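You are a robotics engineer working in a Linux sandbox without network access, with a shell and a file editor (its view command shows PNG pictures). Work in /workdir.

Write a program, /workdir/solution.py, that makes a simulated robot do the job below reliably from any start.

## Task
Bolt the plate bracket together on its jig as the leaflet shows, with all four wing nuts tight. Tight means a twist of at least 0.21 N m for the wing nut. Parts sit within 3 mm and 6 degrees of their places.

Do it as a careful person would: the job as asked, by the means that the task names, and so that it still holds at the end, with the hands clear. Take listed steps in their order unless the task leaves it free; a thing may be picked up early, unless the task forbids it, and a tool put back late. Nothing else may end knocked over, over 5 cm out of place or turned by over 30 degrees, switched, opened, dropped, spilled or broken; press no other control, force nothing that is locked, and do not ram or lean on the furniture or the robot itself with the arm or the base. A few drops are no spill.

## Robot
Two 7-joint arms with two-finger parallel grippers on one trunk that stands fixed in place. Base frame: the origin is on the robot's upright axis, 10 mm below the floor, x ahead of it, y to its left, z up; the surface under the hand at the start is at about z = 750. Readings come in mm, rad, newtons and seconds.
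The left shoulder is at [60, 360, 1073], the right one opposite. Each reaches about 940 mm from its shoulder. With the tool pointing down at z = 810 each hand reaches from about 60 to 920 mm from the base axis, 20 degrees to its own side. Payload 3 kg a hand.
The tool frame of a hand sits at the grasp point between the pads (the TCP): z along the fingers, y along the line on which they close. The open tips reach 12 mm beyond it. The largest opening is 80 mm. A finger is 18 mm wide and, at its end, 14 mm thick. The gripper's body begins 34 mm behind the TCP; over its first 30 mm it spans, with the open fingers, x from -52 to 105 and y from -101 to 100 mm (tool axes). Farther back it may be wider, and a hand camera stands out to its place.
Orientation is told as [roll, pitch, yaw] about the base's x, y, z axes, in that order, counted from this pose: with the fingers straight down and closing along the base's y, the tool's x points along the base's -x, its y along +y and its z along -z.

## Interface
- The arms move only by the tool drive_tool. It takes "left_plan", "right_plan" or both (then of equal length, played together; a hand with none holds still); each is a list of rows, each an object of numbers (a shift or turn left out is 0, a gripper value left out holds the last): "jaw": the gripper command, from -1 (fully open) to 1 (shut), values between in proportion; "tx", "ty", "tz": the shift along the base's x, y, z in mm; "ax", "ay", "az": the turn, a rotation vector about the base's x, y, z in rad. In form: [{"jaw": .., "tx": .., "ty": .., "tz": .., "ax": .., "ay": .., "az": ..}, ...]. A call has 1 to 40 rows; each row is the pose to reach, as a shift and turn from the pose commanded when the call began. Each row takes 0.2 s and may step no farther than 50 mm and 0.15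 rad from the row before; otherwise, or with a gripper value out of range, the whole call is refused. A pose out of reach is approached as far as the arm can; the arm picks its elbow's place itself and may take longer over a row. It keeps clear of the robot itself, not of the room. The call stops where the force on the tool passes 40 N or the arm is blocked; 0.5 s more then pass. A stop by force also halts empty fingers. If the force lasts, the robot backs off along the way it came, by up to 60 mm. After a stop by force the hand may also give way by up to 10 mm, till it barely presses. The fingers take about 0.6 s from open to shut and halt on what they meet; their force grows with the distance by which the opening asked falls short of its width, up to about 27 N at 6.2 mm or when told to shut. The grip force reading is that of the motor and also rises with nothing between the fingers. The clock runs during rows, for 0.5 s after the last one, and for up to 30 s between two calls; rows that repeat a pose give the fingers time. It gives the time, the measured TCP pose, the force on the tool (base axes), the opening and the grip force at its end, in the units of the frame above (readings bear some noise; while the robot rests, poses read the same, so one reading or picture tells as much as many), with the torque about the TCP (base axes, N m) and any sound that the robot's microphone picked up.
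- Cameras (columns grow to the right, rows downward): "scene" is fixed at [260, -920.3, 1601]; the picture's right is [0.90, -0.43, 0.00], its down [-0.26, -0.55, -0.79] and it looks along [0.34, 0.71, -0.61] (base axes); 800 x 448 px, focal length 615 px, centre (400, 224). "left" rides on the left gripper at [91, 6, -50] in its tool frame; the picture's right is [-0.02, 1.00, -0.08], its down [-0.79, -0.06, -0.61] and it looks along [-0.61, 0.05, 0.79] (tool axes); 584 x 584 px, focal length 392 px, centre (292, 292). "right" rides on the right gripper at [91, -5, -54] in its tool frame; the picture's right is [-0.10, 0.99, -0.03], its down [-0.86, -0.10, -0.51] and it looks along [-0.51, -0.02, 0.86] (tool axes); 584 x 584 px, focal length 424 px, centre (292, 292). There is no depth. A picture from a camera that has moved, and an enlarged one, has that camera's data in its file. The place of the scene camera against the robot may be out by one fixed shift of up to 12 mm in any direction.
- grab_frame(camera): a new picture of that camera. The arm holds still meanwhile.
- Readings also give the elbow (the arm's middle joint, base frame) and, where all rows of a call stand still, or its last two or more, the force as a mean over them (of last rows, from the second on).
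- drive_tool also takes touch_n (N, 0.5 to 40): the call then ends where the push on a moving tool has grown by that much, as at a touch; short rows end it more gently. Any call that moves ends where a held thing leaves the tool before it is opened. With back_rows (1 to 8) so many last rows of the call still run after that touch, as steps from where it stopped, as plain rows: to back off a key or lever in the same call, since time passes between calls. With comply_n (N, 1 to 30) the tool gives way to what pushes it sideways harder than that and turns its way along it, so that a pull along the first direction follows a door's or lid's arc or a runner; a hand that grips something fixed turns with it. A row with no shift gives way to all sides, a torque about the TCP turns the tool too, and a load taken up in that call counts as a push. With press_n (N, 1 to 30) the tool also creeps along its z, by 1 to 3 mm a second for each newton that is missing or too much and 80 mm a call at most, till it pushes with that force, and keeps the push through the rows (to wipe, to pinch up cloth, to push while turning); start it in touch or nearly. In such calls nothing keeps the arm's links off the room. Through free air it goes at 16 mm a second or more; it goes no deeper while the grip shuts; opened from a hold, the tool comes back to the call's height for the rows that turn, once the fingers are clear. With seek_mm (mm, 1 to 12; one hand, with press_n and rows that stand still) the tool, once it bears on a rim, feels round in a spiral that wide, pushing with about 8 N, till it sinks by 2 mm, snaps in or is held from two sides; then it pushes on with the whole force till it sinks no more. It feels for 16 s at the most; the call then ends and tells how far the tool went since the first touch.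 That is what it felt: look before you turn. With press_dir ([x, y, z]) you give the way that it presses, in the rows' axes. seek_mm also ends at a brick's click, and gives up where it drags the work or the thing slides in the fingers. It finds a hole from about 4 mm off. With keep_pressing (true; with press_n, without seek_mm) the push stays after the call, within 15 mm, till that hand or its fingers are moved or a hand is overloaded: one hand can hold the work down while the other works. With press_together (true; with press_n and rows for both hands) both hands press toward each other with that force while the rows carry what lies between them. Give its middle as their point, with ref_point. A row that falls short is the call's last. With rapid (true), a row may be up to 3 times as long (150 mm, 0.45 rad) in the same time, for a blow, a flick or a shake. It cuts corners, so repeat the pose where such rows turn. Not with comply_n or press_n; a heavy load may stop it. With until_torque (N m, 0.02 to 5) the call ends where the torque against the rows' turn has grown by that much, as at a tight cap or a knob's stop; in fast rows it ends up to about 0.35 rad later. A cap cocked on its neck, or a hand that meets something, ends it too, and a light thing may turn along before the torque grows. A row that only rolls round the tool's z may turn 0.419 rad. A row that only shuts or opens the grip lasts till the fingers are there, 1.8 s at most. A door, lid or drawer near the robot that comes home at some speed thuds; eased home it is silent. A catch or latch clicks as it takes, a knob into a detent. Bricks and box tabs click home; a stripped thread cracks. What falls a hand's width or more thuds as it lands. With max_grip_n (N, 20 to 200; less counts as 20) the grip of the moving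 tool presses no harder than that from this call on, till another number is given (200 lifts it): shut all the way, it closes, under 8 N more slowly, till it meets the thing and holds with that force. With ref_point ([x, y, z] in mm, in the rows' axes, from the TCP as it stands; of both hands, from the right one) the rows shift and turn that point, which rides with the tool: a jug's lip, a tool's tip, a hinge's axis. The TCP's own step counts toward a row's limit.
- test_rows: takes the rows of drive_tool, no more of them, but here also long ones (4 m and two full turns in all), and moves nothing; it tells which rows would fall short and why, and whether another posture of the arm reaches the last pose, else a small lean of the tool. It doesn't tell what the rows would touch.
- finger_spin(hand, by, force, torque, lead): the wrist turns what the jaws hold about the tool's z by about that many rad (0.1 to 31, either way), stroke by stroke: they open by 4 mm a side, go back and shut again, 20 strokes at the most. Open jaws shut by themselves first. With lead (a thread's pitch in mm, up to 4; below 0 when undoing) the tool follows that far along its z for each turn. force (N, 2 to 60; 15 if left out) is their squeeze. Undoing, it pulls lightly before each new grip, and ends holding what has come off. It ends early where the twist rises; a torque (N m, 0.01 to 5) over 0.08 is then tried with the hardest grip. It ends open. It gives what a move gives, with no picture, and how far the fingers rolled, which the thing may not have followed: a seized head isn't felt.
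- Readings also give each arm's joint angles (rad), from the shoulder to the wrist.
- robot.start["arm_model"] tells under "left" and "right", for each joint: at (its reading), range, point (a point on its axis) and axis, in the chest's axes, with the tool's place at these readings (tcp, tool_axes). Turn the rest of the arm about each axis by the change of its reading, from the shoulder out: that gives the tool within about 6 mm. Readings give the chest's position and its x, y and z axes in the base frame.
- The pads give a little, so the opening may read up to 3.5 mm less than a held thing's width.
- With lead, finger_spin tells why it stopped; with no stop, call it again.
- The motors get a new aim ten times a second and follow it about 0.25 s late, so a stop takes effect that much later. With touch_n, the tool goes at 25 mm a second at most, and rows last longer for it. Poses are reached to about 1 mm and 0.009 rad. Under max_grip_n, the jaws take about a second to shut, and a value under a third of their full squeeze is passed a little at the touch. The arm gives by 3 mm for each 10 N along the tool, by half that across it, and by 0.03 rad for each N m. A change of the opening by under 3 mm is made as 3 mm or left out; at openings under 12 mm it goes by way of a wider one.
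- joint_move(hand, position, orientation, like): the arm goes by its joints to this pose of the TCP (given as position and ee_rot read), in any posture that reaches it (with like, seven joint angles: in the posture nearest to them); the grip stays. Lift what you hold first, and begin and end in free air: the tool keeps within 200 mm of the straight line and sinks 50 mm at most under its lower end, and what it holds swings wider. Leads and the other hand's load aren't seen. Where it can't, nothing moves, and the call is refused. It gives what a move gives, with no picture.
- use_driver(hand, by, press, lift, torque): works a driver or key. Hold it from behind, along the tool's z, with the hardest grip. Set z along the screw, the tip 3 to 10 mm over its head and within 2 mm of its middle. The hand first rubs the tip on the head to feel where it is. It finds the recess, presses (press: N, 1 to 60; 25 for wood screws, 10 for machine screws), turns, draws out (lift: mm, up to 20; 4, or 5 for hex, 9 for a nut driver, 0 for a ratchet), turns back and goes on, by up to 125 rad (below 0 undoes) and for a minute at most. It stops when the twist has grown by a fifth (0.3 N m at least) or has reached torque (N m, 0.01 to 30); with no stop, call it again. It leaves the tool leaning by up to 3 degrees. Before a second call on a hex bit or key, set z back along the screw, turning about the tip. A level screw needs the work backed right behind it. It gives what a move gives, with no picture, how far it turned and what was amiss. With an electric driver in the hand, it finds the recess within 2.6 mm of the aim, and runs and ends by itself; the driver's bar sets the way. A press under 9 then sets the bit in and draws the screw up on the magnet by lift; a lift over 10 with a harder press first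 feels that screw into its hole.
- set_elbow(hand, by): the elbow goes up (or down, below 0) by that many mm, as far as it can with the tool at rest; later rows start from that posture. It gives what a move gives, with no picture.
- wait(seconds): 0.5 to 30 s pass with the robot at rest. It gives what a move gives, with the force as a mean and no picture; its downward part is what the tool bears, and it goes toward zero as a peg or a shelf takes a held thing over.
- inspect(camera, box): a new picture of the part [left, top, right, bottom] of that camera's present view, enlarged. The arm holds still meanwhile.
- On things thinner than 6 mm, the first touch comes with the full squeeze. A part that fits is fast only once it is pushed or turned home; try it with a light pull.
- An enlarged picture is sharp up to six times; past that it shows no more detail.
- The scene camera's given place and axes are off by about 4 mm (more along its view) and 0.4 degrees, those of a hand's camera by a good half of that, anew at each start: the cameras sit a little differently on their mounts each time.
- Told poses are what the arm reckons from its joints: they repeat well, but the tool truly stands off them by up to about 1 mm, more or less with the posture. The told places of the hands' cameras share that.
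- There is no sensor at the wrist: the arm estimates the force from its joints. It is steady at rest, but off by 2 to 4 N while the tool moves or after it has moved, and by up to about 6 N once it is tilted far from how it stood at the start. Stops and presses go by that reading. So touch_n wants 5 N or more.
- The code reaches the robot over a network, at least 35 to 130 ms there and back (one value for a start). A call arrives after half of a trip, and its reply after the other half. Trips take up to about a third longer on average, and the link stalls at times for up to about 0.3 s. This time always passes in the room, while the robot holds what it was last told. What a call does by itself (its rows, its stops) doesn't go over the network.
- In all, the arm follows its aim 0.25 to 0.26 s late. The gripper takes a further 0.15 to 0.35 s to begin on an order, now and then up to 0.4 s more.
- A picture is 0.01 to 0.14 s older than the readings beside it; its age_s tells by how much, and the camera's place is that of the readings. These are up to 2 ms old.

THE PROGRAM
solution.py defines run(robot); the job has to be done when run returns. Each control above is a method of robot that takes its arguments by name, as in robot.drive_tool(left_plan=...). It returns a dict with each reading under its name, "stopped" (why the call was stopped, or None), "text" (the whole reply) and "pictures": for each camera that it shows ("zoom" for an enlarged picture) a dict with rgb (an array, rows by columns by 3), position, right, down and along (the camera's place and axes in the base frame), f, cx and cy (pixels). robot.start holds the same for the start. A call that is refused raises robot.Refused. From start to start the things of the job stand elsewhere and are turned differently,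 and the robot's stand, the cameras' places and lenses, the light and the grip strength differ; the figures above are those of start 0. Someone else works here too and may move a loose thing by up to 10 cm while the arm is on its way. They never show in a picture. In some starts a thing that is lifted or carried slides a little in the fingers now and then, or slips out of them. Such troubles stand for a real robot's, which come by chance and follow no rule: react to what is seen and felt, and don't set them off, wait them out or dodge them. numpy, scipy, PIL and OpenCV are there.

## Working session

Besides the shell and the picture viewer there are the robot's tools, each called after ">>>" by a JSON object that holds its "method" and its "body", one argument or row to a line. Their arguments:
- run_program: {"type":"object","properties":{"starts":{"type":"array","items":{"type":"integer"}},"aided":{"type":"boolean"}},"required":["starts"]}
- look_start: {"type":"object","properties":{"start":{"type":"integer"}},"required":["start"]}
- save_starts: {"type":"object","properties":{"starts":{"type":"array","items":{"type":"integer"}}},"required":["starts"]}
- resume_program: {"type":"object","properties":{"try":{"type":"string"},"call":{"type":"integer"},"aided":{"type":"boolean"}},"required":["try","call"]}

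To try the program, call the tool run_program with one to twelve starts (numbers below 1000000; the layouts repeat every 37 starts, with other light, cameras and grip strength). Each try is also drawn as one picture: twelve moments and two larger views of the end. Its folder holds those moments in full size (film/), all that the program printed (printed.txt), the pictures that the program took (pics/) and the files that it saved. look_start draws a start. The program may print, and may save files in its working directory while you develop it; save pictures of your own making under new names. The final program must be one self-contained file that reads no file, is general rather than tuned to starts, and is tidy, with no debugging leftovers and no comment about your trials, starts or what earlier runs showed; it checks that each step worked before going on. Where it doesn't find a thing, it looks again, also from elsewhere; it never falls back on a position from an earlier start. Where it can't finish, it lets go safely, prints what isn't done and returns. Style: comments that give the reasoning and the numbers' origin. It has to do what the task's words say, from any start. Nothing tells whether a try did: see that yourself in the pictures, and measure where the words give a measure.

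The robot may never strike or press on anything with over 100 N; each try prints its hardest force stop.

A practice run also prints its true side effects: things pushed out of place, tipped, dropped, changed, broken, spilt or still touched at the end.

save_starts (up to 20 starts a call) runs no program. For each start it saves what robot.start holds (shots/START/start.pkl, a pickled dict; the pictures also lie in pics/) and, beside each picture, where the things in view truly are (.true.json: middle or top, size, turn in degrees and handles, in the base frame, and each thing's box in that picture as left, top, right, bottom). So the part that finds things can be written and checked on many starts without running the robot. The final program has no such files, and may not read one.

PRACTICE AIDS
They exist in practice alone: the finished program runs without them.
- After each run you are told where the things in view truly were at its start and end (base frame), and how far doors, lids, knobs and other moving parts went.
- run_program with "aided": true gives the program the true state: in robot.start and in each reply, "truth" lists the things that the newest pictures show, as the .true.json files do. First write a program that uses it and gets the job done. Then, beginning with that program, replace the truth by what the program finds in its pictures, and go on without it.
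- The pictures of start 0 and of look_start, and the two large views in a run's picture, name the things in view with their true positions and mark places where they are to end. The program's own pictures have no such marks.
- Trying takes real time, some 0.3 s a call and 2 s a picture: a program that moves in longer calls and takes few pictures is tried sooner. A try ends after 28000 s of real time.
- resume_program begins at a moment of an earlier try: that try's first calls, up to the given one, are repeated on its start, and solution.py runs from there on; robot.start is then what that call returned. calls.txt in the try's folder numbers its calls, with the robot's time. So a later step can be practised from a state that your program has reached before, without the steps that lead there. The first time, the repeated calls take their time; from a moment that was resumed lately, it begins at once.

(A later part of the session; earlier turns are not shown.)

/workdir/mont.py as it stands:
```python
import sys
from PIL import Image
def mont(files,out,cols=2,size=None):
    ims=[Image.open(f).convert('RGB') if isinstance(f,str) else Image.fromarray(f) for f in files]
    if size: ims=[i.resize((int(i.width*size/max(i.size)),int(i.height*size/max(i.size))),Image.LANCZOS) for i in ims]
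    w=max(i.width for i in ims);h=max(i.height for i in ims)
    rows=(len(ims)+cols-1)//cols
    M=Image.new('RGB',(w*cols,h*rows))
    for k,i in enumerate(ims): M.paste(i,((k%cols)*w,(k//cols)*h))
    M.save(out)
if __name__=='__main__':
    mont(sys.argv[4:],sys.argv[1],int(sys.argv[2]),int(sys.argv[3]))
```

>>> {"method": "run_program", "body": {
  "starts": [29,30,67,104,66,412,416,421],
  "aided": true
}}

```text
start 29: the program ran to its end; ended at 1894 s after 934 calls; force stops 1, the hardest at 40 N; side effects: none; picture: runs/069_start29/film.png
truly, at the start (base frame, mm): slim bracket plate middle [486.0, 253.0, 768.0], turned -86.0 degrees; grey felt liner middle [567.0, 462.0, 769.0], turned 174.0 degrees; slim bracket plate middle [553.0, 567.0, 768.0], turned 169.0 degrees; long bolt middle [644.0, 51.0, 772.0], turned 132.0 degrees; white spacer middle [400.0, 74.0, 755.0], turned -55.0 degrees; wide washer middle [551.0, 88.0, 764.0], turned 104.0 degrees; long bolt middle [759.0, 217.0, 748.0], turned 141.0 degrees; white spacer middle [432.0, -95.0, 761.0], turned 77.0 degrees; wide washer middle [555.0, 29.0, 764.0], turned -72.0 degrees; long bolt middle [458.0, 116.0, 772.0], turned 26.0 degrees; white spacer middle [727.0, 124.0, 761.0], turned 143.0 degrees; wide washer middle [560.0, -27.0, 764.0], turned 78.0 degrees; long bolt middle [512.0, 44.0, 772.0], turned 174.0 degrees; white spacer middle [498.0, -127.0, 761.0], turned 86.0 degrees; wide washer middle [564.0, -85.0, 764.0], turned -84.0 degrees; wing nut middle [696.0, 255.0, 759.0], turned -73.0 degrees
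truly, at the end (base frame, mm): slim bracket plate middle [621.0, 265.0, 776.0], turned -85.0 degrees; grey felt liner middle [621.0, 265.0, 780.0], turned 95.0 degrees; slim bracket plate middle [621.0, 265.0, 800.0], turned 95.0 degrees; wide washer middle [614.0, 354.0, 802.0], turned 59.0 degrees; long bolt middle [614.0, 354.0, 790.0], turned 81.0 degrees; white spacer middle [624.0, 234.0, 791.0], turned 154.0 degrees; wing nut middle [614.0, 354.0, 811.0], turned -113.0 degrees; wing nut middle [624.0, 235.0, 811.0], turned -131.0 degrees; wing nut middle [619.0, 295.0, 811.0], turned -133.0 degrees; wing nut middle [628.0, 175.0, 811.0], turned -111.0 degrees; mailer left front ear middle [520.0, -667.0, 745.0], turned to -0.0 degrees (shut 90.0, open 0.0); label middle [625.0, -452.0, 819.0], turned -85.0 degrees; mailer left inner wall middle [600.0, -581.0, 745.0], turned to 0.0 degrees (shut 90.0, open 0.0); mailer left wall top middle [602.0, -615.0, 745.0], turned to 0.0 degrees (shut 90.0, open 0.0); mailer left outer wall middle [605.0, -650.0, 745.0], turned to -0.0 degrees (shut 90.0, open 0.0); label feeder middle [665.0, -449.0, 781.0], turned -85.0 degrees
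truly, parts that move: mailer left front ear turns from 90 (shut) to 0 (open) degrees: -0 at the start, -0 to -0 on the way, -0 at the end; mailer left inner wall turns from 90 (shut) to 0 (open) degrees: 0 at the start, 0 to 0 on the way, 0 at the end; mailer left wall top turns from 90 (shut) to 0 (open) degrees: 0 at the start, 0 to 0 on the way, 0 at the end; mailer left outer wall turns from 90 (shut) to 0 (open) degrees: -0 at the start, -0 to -0 on the way, -0 at the end
[932] The bracket is bolted together, with all four wing nuts tight.
[934] fitted 19 real 3304 MB 445

start 30: the program ran to its end; ended at 1969 s after 960 calls; force stops 0; side effects: none; picture: runs/069_start30/film.png
truly, at the start (base frame, mm): slim bracket plate middle [505.0, 119.0, 759.0], turned 91.0 degrees; grey felt liner middle [590.0, 322.0, 760.0], turned 171.0 degrees; slim bracket plate middle [594.0, 439.0, 759.0], turned 12.0 degrees; long bolt middle [562.0, -264.0, 763.0], turned 59.0 degrees; white spacer middle [649.0, -175.0, 751.0], turned 44.0 degrees; wide washer middle [558.0, -45.0, 754.0], turned 107.0 degrees; long bolt middle [519.0, -273.0, 754.0], turned 50.0 degrees; white spacer middle [438.0, 25.0, 751.0], turned -156.0 degrees; wide washer middle [559.0, -103.0, 754.0], turned -66.0 degrees; long bolt middle [463.0, -93.0, 763.0], turned -163.0 degrees; white spacer middle [435.0, -99.0, 751.0], turned -108.0 degrees; wide washer middle [560.0, -161.0, 754.0], turned 87.0 degrees; long bolt middle [390.0, -164.0, 738.0], turned -88.0 degrees; white spacer middle [646.0, -78.0, 751.0], turned 99.0 degrees; wide washer middle [562.0, -219.0, 754.0], turned -78.0 degrees; wing nut middle [734.0, 56.0, 750.0], turned -8.0 degrees
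truly, at the end (base frame, mm): slim bracket plate middle [639.0, 127.0, 767.0], turned 92.0 degrees; grey felt liner middle [639.0, 126.0, 771.0], turned 92.0 degrees; slim bracket plate middle [639.0, 127.0, 791.0], turned -88.0 degrees; white spacer middle [636.0, 216.0, 781.0], turned 70.0 degrees; white spacer middle [640.0, 97.0, 781.0], turned -74.0 degrees; wide washer middle [638.0, 157.0, 793.0], turned -2.0 degrees; wide washer middle [636.0, 217.0, 793.0], turned 175.0 degrees; long bolt middle [637.0, 217.0, 781.0], turned 79.0 degrees; wing nut middle [637.0, 217.0, 802.0], turned -120.0 degrees; wing nut middle [641.0, 37.0, 802.0], turned -158.0 degrees; wing nut middle [640.0, 97.0, 802.0], turned -151.0 degrees; wing nut middle [639.0, 157.0, 802.0], turned -130.0 degrees; label middle [602.0, -589.0, 810.0], turned -89.0 degrees; label feeder middle [642.0, -588.0, 772.0], turned -89.0 degrees; mailer left inner wall middle [569.0, -716.0, 736.0], turned to 0.0 degrees (shut 90.0, open 0.0); mailer left wall top middle [570.0, -750.0, 736.0], turned to 0.0 degrees (shut 90.0, open 0.0)
truly, parts that move: mailer left inner wall turns from 90 (shut) to 0 (open) degrees: 0 at the start, 0 to 0 on the way, 0 at the end; mailer left wall top turns from 90 (shut) to 0 (open) degrees: 0 at the start, 0 to 0 on the way, 0 at the end
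[958] The bracket is bolted together, with all four wing nuts tight.
[960] fitted 19 real 3218 MB 450

start 67: the program ran to its end; ended at 1803 s after 907 calls; force stops 0; side effects: none; picture: runs/069_start67/film.png
truly, at the start (base frame, mm): slim bracket plate middle [505.0, 119.0, 773.0], turned 91.0 degrees; grey felt liner middle [590.0, 322.0, 774.0], turned 171.0 degrees; slim bracket plate middle [594.0, 439.0, 773.0], turned 12.0 degrees; long bolt middle [562.0, -263.0, 777.0], turned 59.0 degrees; white spacer middle [649.0, -175.0, 766.0], turned 44.0 degrees; wide washer middle [558.0, -45.0, 768.0], turned 107.0 degrees; long bolt middle [520.0, -273.0, 768.0], turned 50.0 degrees; white spacer middle [438.0, 25.0, 766.0], turned -156.0 degrees; wide washer middle [559.0, -103.0, 768.0], turned -66.0 degrees; long bolt middle [463.0, -93.0, 777.0], turned -163.0 degrees; white spacer middle [435.0, -99.0, 766.0], turned -108.0 degrees; wide washer middle [560.0, -161.0, 768.0], turned 87.0 degrees; long bolt middle [390.0, -164.0, 752.0], turned -88.0 degrees; white spacer middle [646.0, -78.0, 766.0], turned 99.0 degrees; wide washer middle [562.0, -219.0, 768.0], turned -78.0 degrees; wing nut middle [734.0, 56.0, 764.0], turned -8.0 degrees
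truly, at the end (base frame, mm): slim bracket plate middle [638.0, 127.0, 781.0], turned 92.0 degrees; grey felt liner middle [638.0, 127.0, 785.0], turned 92.0 degrees; slim bracket plate middle [639.0, 126.0, 805.0], turned -88.0 degrees; white spacer middle [641.0, 37.0, 796.0], turned 51.0 degrees; long bolt middle [637.0, 217.0, 795.0], turned 79.0 degrees; wide washer middle [636.0, 217.0, 807.0], turned -45.0 degrees; wing nut middle [637.0, 217.0, 816.0], turned 6.0 degrees; wing nut middle [641.0, 37.0, 816.0], turned -127.0 degrees; wing nut middle [640.0, 97.0, 816.0], turned 174.0 degrees; wing nut middle [638.0, 157.0, 816.0], turned -153.0 degrees; label middle [602.0, -589.0, 824.0], turned -89.0 degrees; label feeder middle [642.0, -588.0, 786.0], turned -89.0 degrees; mailer left inner wall middle [570.0, -716.0, 750.0], turned to 0.0 degrees (shut 90.0, open 0.0); mailer left wall top middle [570.0, -750.0, 750.0], turned to 0.0 degrees (shut 90.0, open 0.0); mailer left front ear middle [485.0, -797.0, 750.0], turned to -0.0 degrees (shut 90.0, open 0.0); mailer left outer wall middle [571.0, -785.0, 750.0], turned to -0.0 degrees (shut 90.0, open 0.0)
truly, parts that move: mailer left inner wall turns from 90 (shut) to 0 (open) degrees: 0 at the start, 0 to 0 on the way, 0 at the end; mailer left wall top turns from 90 (shut) to 0 (open) degrees: 0 at the start, 0 to 0 on the way, 0 at the end; mailer left front ear turns from 90 (shut) to 0 (open) degrees: -0 at the start, -0 to -0 on the way, -0 at the end; mailer left outer wall turns from 90 (shut) to 0 (open) degrees: -0 at the start, -0 to -0 on the way, -0 at the end
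[905] The bracket is bolted together, with all four wing nuts tight.
[907] fitted 19 real 3204 MB 444

start 104: the program ran to its end; ended at 2102 s after 1030 calls; force stops 0; side effects: none; picture: runs/069_start104/film.png
truly, at the start (base frame, mm): slim bracket plate middle [505.0, 119.0, 772.0], turned 91.0 degrees; grey felt liner middle [590.0, 322.0, 773.0], turned 171.0 degrees; slim bracket plate middle [594.0, 439.0, 772.0], turned 12.0 degrees; long bolt middle [562.0, -263.0, 776.0], turned 59.0 degrees; white spacer middle [649.0, -175.0, 764.0], turned 44.0 degrees; wide washer middle [558.0, -45.0, 767.0], turned 107.0 degrees; long bolt middle [520.0, -273.0, 767.0], turned 50.0 degrees; white spacer middle [438.0, 25.0, 764.0], turned -156.0 degrees; wide washer middle [559.0, -103.0, 767.0], turned -66.0 degrees; long bolt middle [463.0, -93.0, 776.0], turned -163.0 degrees; white spacer middle [435.0, -99.0, 764.0], turned -108.0 degrees; wide washer middle [560.0, -161.0, 767.0], turned 87.0 degrees; long bolt middle [390.0, -164.0, 751.0], turned -88.0 degrees; white spacer middle [646.0, -78.0, 764.0], turned 99.0 degrees; wide washer middle [562.0, -219.0, 767.0], turned -78.0 degrees; wing nut middle [734.0, 56.0, 763.0], turned -8.0 degrees
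truly, at the end (base frame, mm): slim bracket plate middle [639.0, 126.0, 780.0], turned 91.0 degrees; grey felt liner middle [639.0, 127.0, 784.0], turned 91.0 degrees; slim bracket plate middle [639.0, 126.0, 804.0], turned -89.0 degrees; wide washer middle [641.0, 37.0, 806.0], turned 114.0 degrees; white spacer middle [639.0, 97.0, 794.0], turned -163.0 degrees; long bolt middle [637.0, 217.0, 794.0], turned 79.0 degrees; white spacer middle [641.0, 37.0, 794.0], turned 107.0 degrees; wide washer middle [637.0, 217.0, 806.0], turned -46.0 degrees; wing nut middle [637.0, 217.0, 815.0], turned 21.0 degrees; wing nut middle [641.0, 37.0, 815.0], turned 169.0 degrees; wing nut middle [640.0, 97.0, 815.0], turned -160.0 degrees; wing nut middle [638.0, 157.0, 815.0], turned 155.0 degrees; label middle [602.0, -589.0, 823.0], turned -89.0 degrees; label feeder middle [642.0, -588.0, 785.0], turned -89.0 degrees; mailer left inner wall middle [570.0, -716.0, 749.0], turned to 0.0 degrees (shut 90.0, open 0.0); mailer left wall top middle [570.0, -750.0, 749.0], turned to 0.0 degrees (shut 90.0, open 0.0)
truly, parts that move: mailer left inner wall turns from 90 (shut) to 0 (open) degrees: 0 at the start, 0 to 0 on the way, 0 at the end; mailer left wall top turns from 90 (shut) to 0 (open) degrees: 0 at the start, 0 to 0 on the way, 0 at the end
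[1027] The bracket is bolted together, with all four wing nuts tight.
[1030] fitted 19 real 3512 MB 447

start 66: the program ran to its end; ended at 1809 s after 924 calls; force stops 0; side effects: none; picture: runs/069_start66/film.png
truly, at the start (base frame, mm): slim bracket plate middle [486.0, 253.0, 762.0], turned -86.0 degrees; grey felt liner middle [567.0, 462.0, 763.0], turned 174.0 degrees; slim bracket plate middle [553.0, 567.0, 762.0], turned 169.0 degrees; long bolt middle [644.0, 51.0, 766.0], turned 132.0 degrees; white spacer middle [400.0, 74.0, 749.0], turned -55.0 degrees; wide washer middle [551.0, 88.0, 757.0], turned 104.0 degrees; long bolt middle [759.0, 217.0, 741.0], turned 141.0 degrees; white spacer middle [432.0, -95.0, 754.0], turned 77.0 degrees; wide washer middle [555.0, 29.0, 757.0], turned -72.0 degrees; long bolt middle [458.0, 116.0, 766.0], turned 26.0 degrees; white spacer middle [727.0, 124.0, 754.0], turned 143.0 degrees; wide washer middle [560.0, -27.0, 757.0], turned 78.0 degrees; long bolt middle [512.0, 44.0, 766.0], turned 174.0 degrees; white spacer middle [498.0, -127.0, 754.0], turned 86.0 degrees; wide washer middle [564.0, -85.0, 757.0], turned -84.0 degrees; wing nut middle [696.0, 255.0, 753.0], turned -73.0 degrees
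truly, at the end (base frame, mm): slim bracket plate middle [621.0, 265.0, 770.0], turned -85.0 degrees; grey felt liner middle [621.0, 265.0, 774.0], turned 95.0 degrees; slim bracket plate middle [621.0, 265.0, 794.0], turned 95.0 degrees; long bolt middle [624.0, 235.0, 784.0], turned 84.0 degrees; wide washer middle [629.0, 175.0, 796.0], turned 141.0 degrees; long bolt middle [614.0, 354.0, 784.0], turned 83.0 degrees; wide washer middle [614.0, 355.0, 796.0], turned -61.0 degrees; long bolt middle [628.0, 175.0, 784.0], turned 21.0 degrees; white spacer middle [624.0, 235.0, 784.0], turned 155.0 degrees; wing nut middle [614.0, 354.0, 805.0], turned -111.0 degrees; wing nut middle [624.0, 235.0, 805.0], turned -150.0 degrees; wing nut middle [619.0, 295.0, 805.0], turned -151.0 degrees; wing nut middle [628.0, 175.0, 805.0], turned -164.0 degrees; mailer left front ear middle [520.0, -667.0, 739.0], turned to -0.0 degrees (shut 90.0, open 0.0); label middle [625.0, -452.0, 813.0], turned -85.0 degrees; mailer left inner wall middle [600.0, -581.0, 739.0], turned to 0.0 degrees (shut 90.0, open 0.0)
truly, parts that move: mailer left front ear turns from 90 (shut) to 0 (open) degrees: -0 at the start, -0 to -0 on the way, -0 at the end; mailer left inner wall turns from 90 (shut) to 0 (open) degrees: 0 at the start, 0 to 0 on the way, 0 at the end
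[922] The bracket is bolted together, with all four wing nuts tight.
[924] fitted 19 real 3391 MB 456

start 412: the program ran to its end; ended at 1738 s after 913 calls; force stops 0; side effects: none; picture: runs/069_start412/film.png
truly, at the start (base frame, mm): slim bracket plate middle [570.0, 254.0, 763.0], turned 88.0 degrees; grey felt liner middle [668.0, 454.0, 764.0], turned 172.0 degrees; slim bracket plate middle [674.0, 557.0, 763.0], turned -1.0 degrees; long bolt middle [632.0, 258.0, 767.0], turned 102.0 degrees; white spacer middle [475.0, -91.0, 756.0], turned 141.0 degrees; wide washer middle [613.0, 82.0, 759.0], turned -64.0 degrees; long bolt middle [632.0, 234.0, 767.0], turned -107.0 degrees; white spacer middle [769.0, -34.0, 756.0], turned 137.0 degrees; wide washer middle [612.0, 25.0, 759.0], turned 106.0 degrees; long bolt middle [794.0, -151.0, 758.0], turned -14.0 degrees; white spacer middle [471.0, -54.0, 756.0], turned 32.0 degrees; wide washer middle [609.0, -33.0, 759.0], turned -110.0 degrees; long bolt middle [634.0, 114.0, 767.0], turned 141.0 degrees; white spacer middle [482.0, -30.0, 756.0], turned -167.0 degrees; wide washer middle [606.0, -91.0, 759.0], turned 74.0 degrees; wing nut middle [490.0, 218.0, 754.0], turned -116.0 degrees
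truly, at the end (base frame, mm): slim bracket plate middle [705.0, 250.0, 771.0], turned 88.0 degrees; grey felt liner middle [705.0, 250.0, 775.0], turned 88.0 degrees; slim bracket plate middle [705.0, 250.0, 795.0], turned -92.0 degrees; long bolt middle [701.0, 159.0, 785.0], turned 76.0 degrees; wide washer middle [702.0, 159.0, 797.0], turned -48.0 degrees; long bolt middle [704.0, 219.0, 785.0], turned -166.0 degrees; white spacer middle [708.0, 339.0, 786.0], turned 164.0 degrees; wide washer middle [704.0, 219.0, 797.0], turned 118.0 degrees; long bolt middle [708.0, 339.0, 785.0], turned -44.0 degrees; long bolt middle [706.0, 279.0, 785.0], turned 75.0 degrees; wide washer middle [708.0, 339.0, 797.0], turned 116.0 degrees; wing nut middle [704.0, 219.0, 806.0], turned -167.0 degrees; wing nut middle [701.0, 159.0, 806.0], turned -142.0 degrees; wing nut middle [706.0, 279.0, 806.0], turned -142.0 degrees; wing nut middle [708.0, 339.0, 806.0], turned -108.0 degrees; mailer left front ear middle [494.0, -663.0, 740.0], turned to -0.0 degrees (shut 90.0, open 0.0)
truly, parts that move: mailer left front ear turns from 90 (shut) to 0 (open) degrees: -0 at the start, -0 to -0 on the way, -0 at the end
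[911] The bracket is bolted together, with all four wing nuts tight.
[913] fitted 19 real 3179 MB 441

start 416: the program ran to its end; ended at 1920 s after 939 calls; force stops 0; side effects: none; picture: runs/069_start416/film.png
truly, at the start (base frame, mm): slim bracket plate middle [573.0, 93.0, 757.0], turned 90.0 degrees; grey felt liner middle [672.0, 289.0, 758.0], turned -19.0 degrees; slim bracket plate middle [672.0, 402.0, 757.0], turned 175.0 degrees; long bolt middle [811.0, -234.0, 761.0], turned -168.0 degrees; white spacer middle [483.0, -255.0, 749.0], turned -128.0 degrees; wide washer middle [622.0, -78.0, 752.0], turned -115.0 degrees; long bolt middle [496.0, -199.0, 761.0], turned 122.0 degrees; white spacer middle [796.0, 90.0, 749.0], turned -102.0 degrees; wide washer middle [622.0, -136.0, 752.0], turned 84.0 degrees; long bolt middle [703.0, -255.0, 761.0], turned -116.0 degrees; white spacer middle [492.0, -145.0, 749.0], turned 95.0 degrees; wide washer middle [622.0, -194.0, 752.0], turned 80.0 degrees; long bolt middle [772.0, -21.0, 761.0], turned -137.0 degrees; white spacer middle [529.0, -45.0, 749.0], turned 45.0 degrees; wide washer middle [622.0, -252.0, 752.0], turned -91.0 degrees; wing nut middle [793.0, 17.0, 748.0], turned 166.0 degrees
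truly, at the end (base frame, mm): slim bracket plate middle [708.0, 92.0, 765.0], turned 90.0 degrees; grey felt liner middle [708.0, 92.0, 769.0], turned -90.0 degrees; slim bracket plate middle [708.0, 93.0, 789.0], turned 90.0 degrees; long bolt middle [708.0, 183.0, 779.0], turned 137.0 degrees; white spacer middle [708.0, 183.0, 779.0], turned -90.0 degrees; long bolt middle [708.0, 123.0, 779.0], turned -163.0 degrees; wide washer middle [708.0, 183.0, 791.0], turned -43.0 degrees; wing nut middle [708.0, 183.0, 800.0], turned -171.0 degrees; wing nut middle [707.0, 3.0, 800.0], turned -137.0 degrees; wing nut middle [708.0, 123.0, 800.0], turned -175.0 degrees; wing nut middle [707.0, 63.0, 800.0], turned -135.0 degrees; label middle [651.0, -622.0, 807.0], turned -90.0 degrees; label feeder middle [691.0, -623.0, 770.0], turned -90.0 degrees; mailer left inner wall middle [615.0, -748.0, 734.0], turned to 0.0 degrees (shut 90.0, open 0.0); mailer left front ear middle [528.0, -827.0, 734.0], turned to -0.0 degrees (shut 90.0, open 0.0); mailer left wall top middle [614.0, -782.0, 734.0], turned to 0.0 degrees (shut 90.0, open 0.0)
truly, parts that move: mailer left inner wall turns from 90 (shut) to 0 (open) degrees: 0 at the start, 0 to 0 on the way, 0 at the end; mailer left front ear turns from 90 (shut) to 0 (open) degrees: -0 at the start, -0 to -0 on the way, -0 at the end; mailer left wall top turns from 90 (shut) to 0 (open) degrees: 0 at the start, 0 to 0 on the way, 0 at the end
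[937] The bracket is bolted together, with all four wing nuts tight.
[939] fitted 19 real 3386 MB 438

start 421: the program ran to its end; ended at 1864 s after 918 calls; force stops 0; side effects: none; picture: runs/069_start421/film.png
truly, at the start (base frame, mm): slim bracket plate middle [524.0, 26.0, 760.0], turned -96.0 degrees; grey felt liner middle [639.0, 216.0, 761.0], turned 164.0 degrees; slim bracket plate middle [658.0, 319.0, 760.0], turned -28.0 degrees; long bolt middle [583.0, -123.0, 764.0], turned -116.0 degrees; white spacer middle [724.0, -216.0, 752.0], turned 5.0 degrees; wide washer middle [554.0, -148.0, 755.0], turned -68.0 degrees; long bolt middle [749.0, 11.0, 764.0], turned -62.0 degrees; white spacer middle [583.0, 7.0, 752.0], turned -47.0 degrees; wide washer middle [546.0, -206.0, 755.0], turned 91.0 degrees; long bolt middle [437.0, -288.0, 764.0], turned 22.0 degrees; white spacer middle [501.0, -97.0, 752.0], turned 92.0 degrees; wide washer middle [540.0, -264.0, 755.0], turned -114.0 degrees; long bolt middle [692.0, -396.0, 755.0], turned 151.0 degrees; white spacer middle [748.0, -47.0, 752.0], turned 49.0 degrees; wide washer middle [533.0, -321.0, 755.0], turned -116.0 degrees; wing nut middle [537.0, 179.0, 751.0], turned -126.0 degrees
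truly, at the end (base frame, mm): slim bracket plate middle [658.0, 10.0, 791.0], turned -96.0 degrees; grey felt liner middle [659.0, 11.0, 771.0], turned 83.0 degrees; slim bracket plate middle [658.0, 10.0, 768.0], turned -97.0 degrees; long bolt middle [647.0, -79.0, 782.0], turned -168.0 degrees; long bolt middle [662.0, 40.0, 782.0], turned -107.0 degrees; white spacer middle [648.0, -79.0, 782.0], turned -52.0 degrees; white spacer middle [655.0, -20.0, 782.0], turned 100.0 degrees; long bolt middle [669.0, 99.0, 782.0], turned -169.0 degrees; white spacer middle [669.0, 99.0, 782.0], turned 69.0 degrees; wide washer middle [669.0, 100.0, 794.0], turned -81.0 degrees; wing nut middle [655.0, -20.0, 803.0], turned -163.0 degrees; wing nut middle [647.0, -79.0, 803.0], turned 158.0 degrees; wing nut middle [662.0, 40.0, 803.0], turned 153.0 degrees; wing nut middle [669.0, 99.0, 803.0], turned 8.0 degrees; label middle [519.0, -693.0, 810.0], turned -97.0 degrees; label feeder middle [559.0, -698.0, 773.0], turned -97.0 degrees
[916] The bracket is bolted together, with all four wing nuts tight.
[918] fitted 19 real 3169 MB 449
```

```bash
cd /workdir; ./sb 069; grep -n "force" runs/069_start29/log.txt | cut -c1-300 | head; grep STOP runs/069_start29/trace.txt | awk '{print}' | cut -c1-210 | head -12
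```

```text
== 104: #3 238 the bolt has slid in the fingers.; #7 350 didn't take the spacer as planned.; #13 485 the washer has slid in the fingers.; #19 1027 DONE; 1030 fitted 19; 
== 29: #19 932 DONE; 934 fitted 19; 
== 30: #2 193 the bolt has slid in the fingers.; #19 958 DONE; 960 fitted 19; 
== 412: #13 363 the washer has slid in the fingers.; 386 the washer has slid in the fingers.; #19 911 DONE; 913 fitted 19; 
== 416: #19 937 DONE; 939 fitted 19; 
== 421: #18 652 met something on their way to the wing nut.; 672 SLIP; #19 916 DONE; 918 fitted 19; 
== 66: #19 922 DONE; 924 fitted 19; 
== 67: #17 582 the wing nut isn't where it was let go.; #19 905 DONE; 907 fitted 19; 
96: 183  462.0  . drive_tool {'touch_n': 8.0} F [-1.2, -2.3, -0.2] T [0.13, -0.33, -0.06] w 0.0 at [120.25 -43.18   4.24] ['stopped in row 7 (left hand): the force on the tool changed by as much as was asked; the commanded pose now li']
109: 202  513.2      . drive_tool {'touch_n': 8.0} F [-1.3, -2.3, 1.1] T [-0.18, -0.28, -0.23] w 14.4 at [133.99 -60.35   6.65] ['stopped in row 5 (left hand): the force on the tool changed by as much as was asked; the commanded pose now li']
166: 285  678.2      . drive_tool {'touch_n': 8.0} F [-0.9, -2.4, 0.6] T [0.09, -0.09, -0.05] w 55.3 at [-0.08  3.56 37.84] ['stopped in row 11 (left hand): the force on the tool changed by as much as was asked; the commanded pose now l']
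178: 297  698.6      . drive_tool {'touch_n': 8.0} F [-1.0, -0.6, -0.7] T [-0.06, 0.08, -0.05] w 25.6 at [-235.95 -170.05   12.7 ] ['stops so far: 1, the hardest at 40 N', 'stopped in row 5 (left hand): the force on the tool passed its limit at 40 N (the readings are from after the ']
183 462.0 l at [120.2 -43.2   4.2] r30 step [ 13.2 -37.8   0. ] err [ 11.  -30.4  -0.8] [ 0.1 -0.2 -0. ] F [-1.2 -2.3 -0.2] -0.06 w 0.0 q [ 0.2  0.9 -0.1  1.5  0.1  0.7  0.5] STOP
202 513.2 l at [134.  -60.4   6.6] r-132 step [  0.   0. -14.] err [ 0.3 -0.3 -1.4] [-0.1 -0.2  0.1] F [-1.3 -2.3  1.1] -0.23 w 14.4 q [ 0.4  0.9 -0.3  1.7 -0.8  0.4 -1.5] STOP
285 678.2 l at [-0.1  3.6 37.8] r-76 step [  0.    0.  -32.3] err [ 0.2 -0.5 -1.2] [0.2 0.1 0.2] F [-0.9 -2.4  0.6] -0.05 w 55.3 q [-0.2  0.6  0.3  2.1 -0.3  0.5 -1.1] STOP
297 698.6 l at [-235.9 -170.1   12.7] r11 step [  0.   0. -14.] err [ 0.   0.3 -1.5] [-0.2 -0.  -0.1] F [-1.  -0.6 -0.7] -0.05 w 25.6 q [ 0.3  0.4  0.3  2.5 -0.5  0.2  0.6] STOP
823 1693.9 l at [  0.8 -27.6  73. ] r-133 step [0. 0. 0.] err [-0.2 -0.5 -0.7] [ -0.1   0.2 -51.8] F [-1.1 -1.3 -0.8] 0.14 w 11.9 q [-0.8  0.9  1.   2.  -1.   0.9 -1.7] STOP
855 1752.7 l at [ 0.3 31.6 72.9] r22 step [0. 0. 0.] err [ 0.   0.3 -0.5] [   0.2   -0.  -144.4] F [-1.7 -1.7 -0.9] 0.25 w 15.0 q [-0.6  0.6  0.7  2.1 -0.6  0.6  0.8] STOP
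882 1799.6 l at [  0.3 -88.1  72.9] r-121 step [0. 0. 0.] err [ 0.1 -0.1 -0.6] [ -0.    0.1 -45. ] F [-2.9 -1.6 -1.3] 0.16 w 11.6 q [-0.7  0.9  1.   2.  -1.1  0.9 -1.5] STOP
912 1856.9 l at [ 0.9 91.5 73.8] r-131 step [0. 0. 0.] err [ 0.3  1.  -1.2] [ -0.    0.1 -54.9] F [-2.9 -0.8 -0.1] 0.23 w 12.6 q [-1.   0.8  1.1  2.1 -1.   0.8 -1.6] STOP
```

```bash
cd /workdir; W=330 ./lg 069 29 289 312; Q=" " ./tr 069 29 294 301 | cut -c1-170; ls runs/069_start29/d029*.jpg; python3 mont.py tmp/m.jpg 3 450 runs/069_start29/d029[0-9].jpg
```

```text
289 note_fitted -> liner 6 real 995
289 fit -> ['[0.2 2.0 25.61] t0.4 y-0.2'] [0.87]
289 choose spacer [-90. 29.6]
289 move -> stand up spacer at [-232.1 -171.9 -4.12] t32.5 y156.2 cost 0.2 grip 0.0 L [-235.7 -169.5 11.2 ] lean0 roll11
289 move -> fit spacer at [96.0 -147.6 0.09] t0.6 y2.0 cost 0.4 grip 0.0 L [95.9 -147.6 16.09] lean0 roll19
289 move -> fit spacer at [-155.5 -378.9 0.1 ] t0.7 y-7.3 cost 0.4 grip 0.0 L [-155.5 -378.8 16.1 ] lean0 roll-42
289 move -> fit spacer at [-218.3 -341.6 0.07] t0.5 y-1.8 cost 0.4 grip 0.0 L [-218.3 -341.5 16.07] lean0 roll-39
293 measure -> left [-232.4 -172.1 -4.46] t31.6 y153.7 [0.95]
293 move -> stand up spacer at [-232.4 -172.1 -4.46] t31.6 y153.7 cost 0.2 grip 0.0 L [-235.8 -169.8 11.2 ] lean0 roll11
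297 . {'touch_n': 8.0} F [-1.0, -0.6, -0.7] T [-0.06, 0.08, -0.05] w 25.6 at [-235.9 -170.0 12.7 ] ['stops so far: 1, the hardest at 40 N', 'stopped in row 5 (left hand): the force on the tool passed its limit at 40 N (the readings are from after the ']
298 lower -> 1.4 L [-235.8 -169.8 11.2 ] lean0 roll11
301 pick -> w 16.2 hold [-4.2 0. 17.06]
303 check_hold -> [0.2 0.5 -0.1 ] [0.2 0.6 0.26] [0.88]
305 lower -> -0.1 L [-117.8 -122.1 20.28] lean16 roll-3
308 identify -> [-119.8 -119.4 10.48] spacer [-118.5 -121.1 0.46] t0.4 y2.5 []
308 choose spacer [-90. 29.6]
308 move -> fit spacer at [-118.5 -121.1 0.06] t0.4 y2.5 cost 0.4 grip 0.0 L [-118.5 -121.0 16.06] lean0 roll-63
312 measure -> left [-118.4 -121.6 0.14] t0.6 y18.4 [0.95]
312 move -> fit spacer at [-118.4 -121.6 0.09] t0.6 y18.4 cost 0.4 grip 0.0 L [-118.3 -121.5 16.09] lean0 roll-138
294 695.6 l at [-235.8 -169.8 90.5] r11 err [-0.2 -0. 0.4] [-0.2 -0. -0.1] F [-1.4 -1.4 -1. ] -0.27 w 25.6 q [0.2 0.2 0.5 2.6 -0.2 0.4 0.3] 
296 697.1 l at [-236. -169.5 25.1] r11 err [0.1 -0.2 0.1] [-0.2 -0.1 -0. ] F [-0.7 -2. 1. ] -0.11 w 25.6 q [0.3 0.4 0.3 2.5 -0.5 0.3 0.5] 
297 698.6 l at [-235.9 -170.1 12.7] r11 err [0. 0.3 -1.5] [-0.2 -0. -0.1] F [-1. -0.6 -0.7] -0.05 w 25.6 q [0.3 0.4 0.3 2.5 -0.5 0.2 0.6] STOP
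298 699.6 l at [-235.8 -170.1 12.6] r11 err [-0.1 0.3 -1.4] [-0.2 -0. -0.1] F [-1.6 -0.4 2.2] -0.04 w 25.6 q [0.3 0.4 0.3 2.5 -0.5 0.2 0.6] 
299 701.1 l at [-235.9 -169.9 12.6] r11 err [0. 0.1 -1.4] [-0.3 0. -0.1] F [-1.9 0.2 2.4] -0.08 w 16.2 q [0.3 0.4 0.3 2.5 -0.5 0.2 0.6] 
300 702.3 l at [-236.2 -169.6 17. ] r11 err [0.3 -0.1 0.2] [-0.2 -0. -0.1] F [-0.8 -1.1 -2.5] -0.18 w 16.2 q [0.3 0.4 0.3 2.5 -0.5 0.3 0.5] 
301 703.9 l at [-236.3 -169.4 46.8] r11 err [0.4 -0.3 0.3] [-0.2 -0. -0.1] F [-1.4 -1.9 -1.9] -0.13 w 16.2 q [0.2 0.3 0.4 2.6 -0.4 0.3 0.5] 
runs/069_start29/d0291.jpg
runs/069_start29/d0293.jpg
runs/069_start29/d0295.jpg
```

View /workdir/tmp/m.jpg

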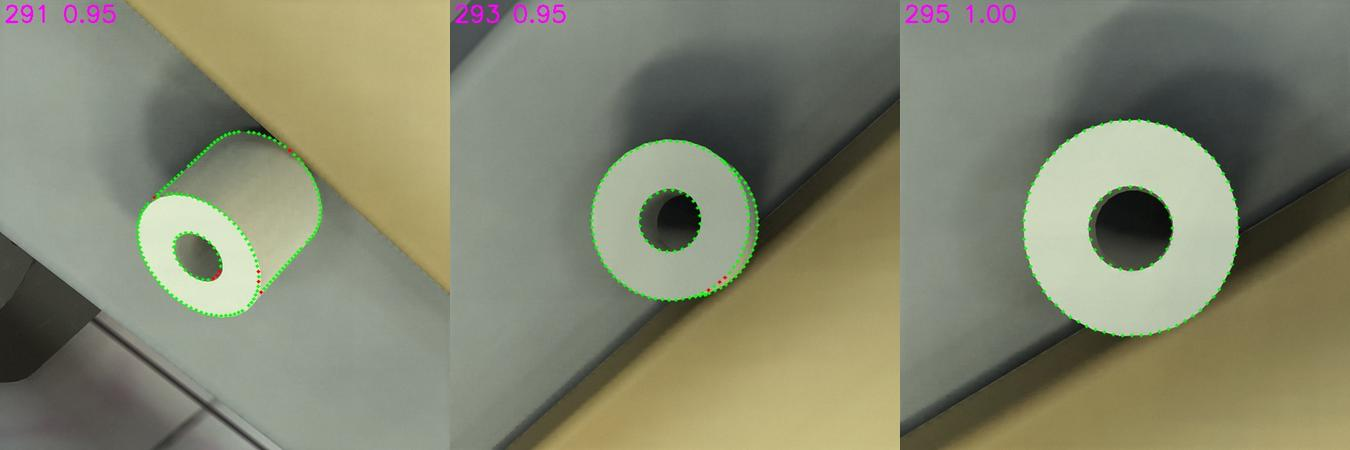

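```bash
cd /workdir && for f in runs/0[3-6]*_start*/log.txt; do grep -H "the hardest at" $f | sed -E 's/runs\/([^/]*)\/log.txt: *([0-9]+).*drive_tool (\{[^}]*\}).* w ([0-9.]+) at (\[[^]]*\]).*hardest at ([0-9]+) N.*/\1 \2 \3 w\4 \5 \6N/' | cut -c1-150; done | tail -30; ls -d runs/0[3-6]*_start* | wc -l
```

```text
069_start29 690 {'until_torque': 0.45} w14.3 [ 0.2  31.94 75.23] 40N
069_start29 695 {'until_torque': 0.45} w13.7 [ 0.61 32.1  74.83] 40N
runs/069_start29/log.txt: 740 1544.2    . joint_move {'hand': 'right', 'position': [439.9, -576.0, 1012.3631151144383], 'orientation': [-5.55111512312
069_start29 763 {'until_torque': 0.45} w14.4 [ 0.06 91.75 77.72] 40N
069_start29 768 {'until_torque': 0.45} w13.9 [ 0.06 91.75 77.42] 40N
069_start29 773 {'until_torque': 0.45} w14.3 [ 0.24 91.53 77.12] 40N
069_start29 778 {'until_torque': 0.45} w13.9 [ 0.14 91.54 76.72] 40N
069_start29 783 {'until_torque': 0.45} w13.9 [ 0.27 91.93 75.62] 40N
069_start29 788 {'until_torque': 0.45} w14.3 [ 0.48 92.01 75.72] 40N
069_start29 793 {'until_torque': 0.45} w14.1 [ 0.37 91.92 75.02] 40N
069_start29 803 {'until_torque': 0.45} w14.1 [  0.32 -28.17  74.44] 40N
069_start29 808 {'until_torque': 0.45} w14.3 [  0.74 -27.9   74.14] 40N
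069_start29 813 {'until_torque': 0.45} w14.4 [  0.04 -27.85  73.24] 40N
069_start29 818 {'until_torque': 0.45} w13.6 [  0.   -28.35  72.94] 40N
069_start29 823 {'until_torque': 0.45} w11.9 [  0.76 -27.61  73.04] 40N
069_start29 833 {'until_torque': 0.45} w14.3 [ 0.18 31.64 75.03] 40N
069_start29 839 {'until_torque': 0.45} w13.9 [ 0.49 31.81 74.03] 40N
069_start29 844 {'until_torque': 0.45} w14.1 [ 0.48 31.71 73.63] 40N
069_start29 850 {'until_torque': 0.45} w14.4 [ 0.46 31.41 72.43] 40N
069_start29 855 {'until_torque': 0.45} w15.0 [ 0.28 31.63 72.93] 40N
069_start29 862 {'until_torque': 0.45} w14.1 [  0.32 -88.37  74.26] 40N
069_start29 867 {'until_torque': 0.45} w14.1 [  0.27 -87.86  73.56] 40N
069_start29 872 {'until_torque': 0.45} w14.3 [  0.25 -88.06  72.86] 40N
069_start29 877 {'until_torque': 0.45} w14.1 [  0.25 -88.06  72.86] 40N
069_start29 882 {'until_torque': 0.45} w11.6 [  0.35 -88.07  72.86] 40N
069_start29 889 {'until_torque': 0.45} w14.1 [ 0.23 91.43 74.42] 40N
069_start29 894 {'until_torque': 0.45} w14.3 [ 0.12 91.24 73.82] 40N
069_start29 900 {'until_torque': 0.45} w14.4 [ 0.58 91.9  72.82] 40N
069_start29 906 {'until_torque': 0.45} w14.1 [ 0.38 91.92 73.12] 40N
069_start29 912 {'until_torque': 0.45} w12.6 [ 0.94 91.47 73.82] 40N
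149
```

```bash
cd /workdir && W=200 ./lg 069 421 640 690 | head -50; echo; W=200 ./lg 069 104 338 356
```

```text
640 measure -> left [0.1 30.0 51.83] t0.3 y-125.1 [0.77]
640 note_fitted -> wing nut 18 real 2092
640 choose wing nut [90. 50.2]
640 move -> stand up wing nut at [-230.5 -117.5 4.19] t138.1 y-113.9 cost 4.4 grip 0.5 R [-246.4 -126.1 2.1 ] lean0 roll-48
646 measure -> right [-230.4 -118.0 4.28] t135.5 y-114.2 [0.86]
646 move -> stand up wing nut at [-230.4 -118.0 4.4 ] t135.5 y-114.2 cost 3.9 grip 0.2 R [-246.8 -126.4 2.1 ] lean0 roll-48
650 . {'touch_n': 8.0} F [-1.6, 0.9, 2.1] T [-0.04, 0.24, -0.01] w 15.8 at [-248.6 -125.7 14.65] ['stopped in row 3 (right hand): the force on the tool changed by as much as was asked
651 . {'touch_n': 8.0} F [-4.0, 1.0, 2.2] T [-0.01, 0.34, 0.03] w 16.1 at [-249.2 -126.1 11.25] ['stopped in row 3 (right hand): the force on the tool changed by as much as was asked
652 . {'touch_n': 8.0} F [-5.1, 0.6, 2.1] T [0.0, 0.23, 0.09] w 16.1 at [-249.0 -126.3 10.35] ['stopped in row 3 (right hand): the force on the tool changed by as much as was asked
652 lower -> 8.2 R [-246.8 -126.4 2.1 ] lean0 roll-48
652 !! Trying again: the fingers met something on their way to the wing nut.
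655 see_jig -> right [0.6 -1.1 -0. ] t0.0 y-0.0 [0.95]
659 measure -> right [-231.1 -118.9 0.85] t122.1 y-89.3 [0.87]
659 choose wing nut [90. 50.2]
659 move -> stand up wing nut at [-231.1 -118.9 0.92] t122.1 y-89.3 cost 3.6 grip 0.0 L [-245.1 -119.0 2.1 ] lean0 roll46
664 measure -> left [-230.8 -118.7 0.49] t121.7 y-89.1 [0.91]
664 move -> stand up wing nut at [-230.8 -118.7 0.79] t121.7 y-89.1 cost 3.6 grip 0.0 L [-244.8 -119.0 2.1 ] lean0 roll46
668 lower -> 0.9 L [-244.8 -119.0 2.1 ] lean0 roll46
671 pick -> w 31.2 hold [-14.2 0.0 2.17]
672 . {} F [-0.4, -1.1, 0.1] T [-0.08, -0.26, -0.07] w 0.0 at [-123.3 0.7 61.21] ['stopped in row 8 (left hand): the held thing left the tool
672 !! Trying again: the left arm was stopped on its way: stopped in row 8 (left hand): the held thing left the tool
675 see_jig -> left [1.1 -0.1 0. ] t0.0 y-0.0 [0.93]
675 check_stack 
680 measure -> right [-0.3 -90.2 52.77] t0.2 y-112.8 [0.77]
684 measure -> right [0.0 -30.2 52.61] t0.3 y-105.5 [0.82]
690 measure -> left [0.4 30.1 51.67] t0.4 y-124.4 [0.77]
690 survey 
690 survey -> ['wing nut']
690 survey 

340 note_fitted -> spacer 7 real 1111
340 fit -> ['[-0.4 -89.8 30.68] t0.2 y0.4'] [0.95]
340 choose spacer [-30. 29.6]
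340 move -> fit spacer at [-209.8 -222.1 0.09] t0.6 y-4.4 cost 0.4 grip 0.0 R [-209.8 -222.0 16.09] lean0 roll55
340 move -> fit spacer at [-203.7 -97.9 0.09] t0.6 y-7.1 cost 0.4 grip 0.0 R [-203.8 -97.8 16.09] lean0 roll45
340 move -> fit spacer at [2.8 -301.9 0.12] t0.8 y-0.8 cost 0.4 grip 0.0 R [2.7 -301.9 16.12] lean0 roll148
344 measure -> right [-204.5 -96.6 0.77] t0.4 y-5.5 [0.82]
344 move -> fit spacer at [-204.5 -96.6 0.06] t0.4 y-5.5 cost 0.4 grip 0.0 R [-204.4 -96.5 16.06] lean0 roll44
348 lower -> -1.3 R [-204.4 -96.5 16.06] lean0 roll44
350 !! Trying again: the fingers didn't take the spacer as planned.
353 see_jig -> right [-1.7 0.0 -0. ] t0.0 y-0.1 [0.9]
```

```bash
cd /workdir && grep -H "passed its limit" runs/0[3-6]*_start*/log.txt | grep -v '!!' | sed -E 's/runs\/([^/]*)\/log.txt: *([0-9]+).*drive_tool (\{[^}]*\}).* w ([0-9.]+) at (\[[^]]*\]).*limit at ([0-9]+) N.*/\1 \2 \3 w\4 \5 \6N/' | cut -c1-130 | tail -24; ./tr 069 104 345 351; python3 mont.py tmp/m.jpg 4 400 runs/069_start104/d034[2-9].jpg runs/069_start104/d035[4-9].jpg runs/069_start421/d064[2-9].jpg
```

```text
032_start121 114 {} w0.0 [ -44.89 -162.45   21.91] 40N
032_start121 301 {} w0.0 [-146.11 -158.28   17.56] 40N
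032_start121 332 {} w2.7 [-110.43 -159.24   25.98] 47N
032_start89 166 {'touch_n': 8.0} w39.8 [ -24.79 -319.59   11.98] 40N
033_start47 138 {} w7.8 [-212.75  -30.06   20.82] 40N
033_start52 236 {'touch_n': 8.0} w38.6 [-205.28 -103.77   12.3 ] 40N
033_start52 376 {'touch_n': 8.0} w39.5 [-181.13 -146.59   12.51] 40N
033_start52 491 {} w20.4 [-157.93 -132.32   19.44] 41N
033_start84 523 {} w28.9 [-148.06 -200.57   17.67] 40N
033_start89 149 {} w20.0 [-201.06 -106.47   20.66] 40N
033_start89 212 {'touch_n': 8.0} w39.5 [-184.54 -144.39   13.04] 40N
034_start89 113 {} w0.0 [ -18.16 -316.84   14.72] 40N
041_start151 260 {} w27.7 [-145.28  214.25   47.65] 89N
044_start190 285 {'touch_n': 8.0} w20.2 [-162.95  158.71   12.57] 40N
044_start190 358 {'touch_n': 8.0} w13.7 [-178.66  158.89   12.67] 40N
050_start191 873 {'touch_n': 8.0} w26.1 [-146.06  -60.36   26.34] 40N
059_start296 1416 {} w0.0 [-82.07  25.02  14.45] 42N
059_start296 1451 {} w0.0 [-82.31  23.48  14.35] 56N
059_start298 601 {} w15.5 [-127.72  -59.45   33.77] 40N
059_start299 795 {} w0.0 [-62.22 -53.08  15.3 ] 101N
059_start299 829 {} w0.0 [-84.66 -61.88  14.88] 46N
059_start304 1229 {'touch_n': 8.0} w16.6 [-216.04 -197.23   12.36] 40N
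063_start376 226 {'touch_n': 8.0} w14.0 [-148.68 -163.26   15.65] 40N
069_start29 297 {'touch_n': 8.0} w25.6 [-235.95 -170.05   12.7 ] 40N
345 799.2 r at [-204.8 -96.5 89.5] r45 err [0.2 -0. 1.3] [-0.1 -0.1 -0.1] F [2.3 1.7 1.2] 0.1 w 25.7 
347 800.7 r at [-205.1 -96.7 28.7] r45 err [0.6 0.2 1.3] [-0.1 -0.1 -0.1] F [1. 0.6 0.2] 0.05 w 25.7 
348 802.3 r at [-204.9 -96.8 14.7] r45 err [0.4 0.3 1.3] [-0.1 -0.1 -0.1] F [0.4 1.4 1.6] 0.11 w 25.7 
349 803.9 r at [-204.9 -96.8 14.7] r45 err [0.4 0.3 1.3] [-0.1 -0.1 -0.1] F [0.5 1.5 1.6] 0.11 w 0.0 
350 805.6 r at [-204.9 -96.8 14.7] r45 err [0.4 0.3 1.3] [-0.1 -0.1 -0.1] F [0.4 1.4 1.4] 0.09 w 26.0 
351 807.6 r at [-205. -96.9 89.8] r45 err [0.4 0.4 1. ] [-0.1 -0.1 -0.1] F [1.5 1.3 -1.2] -0.03 w 26.0 
```

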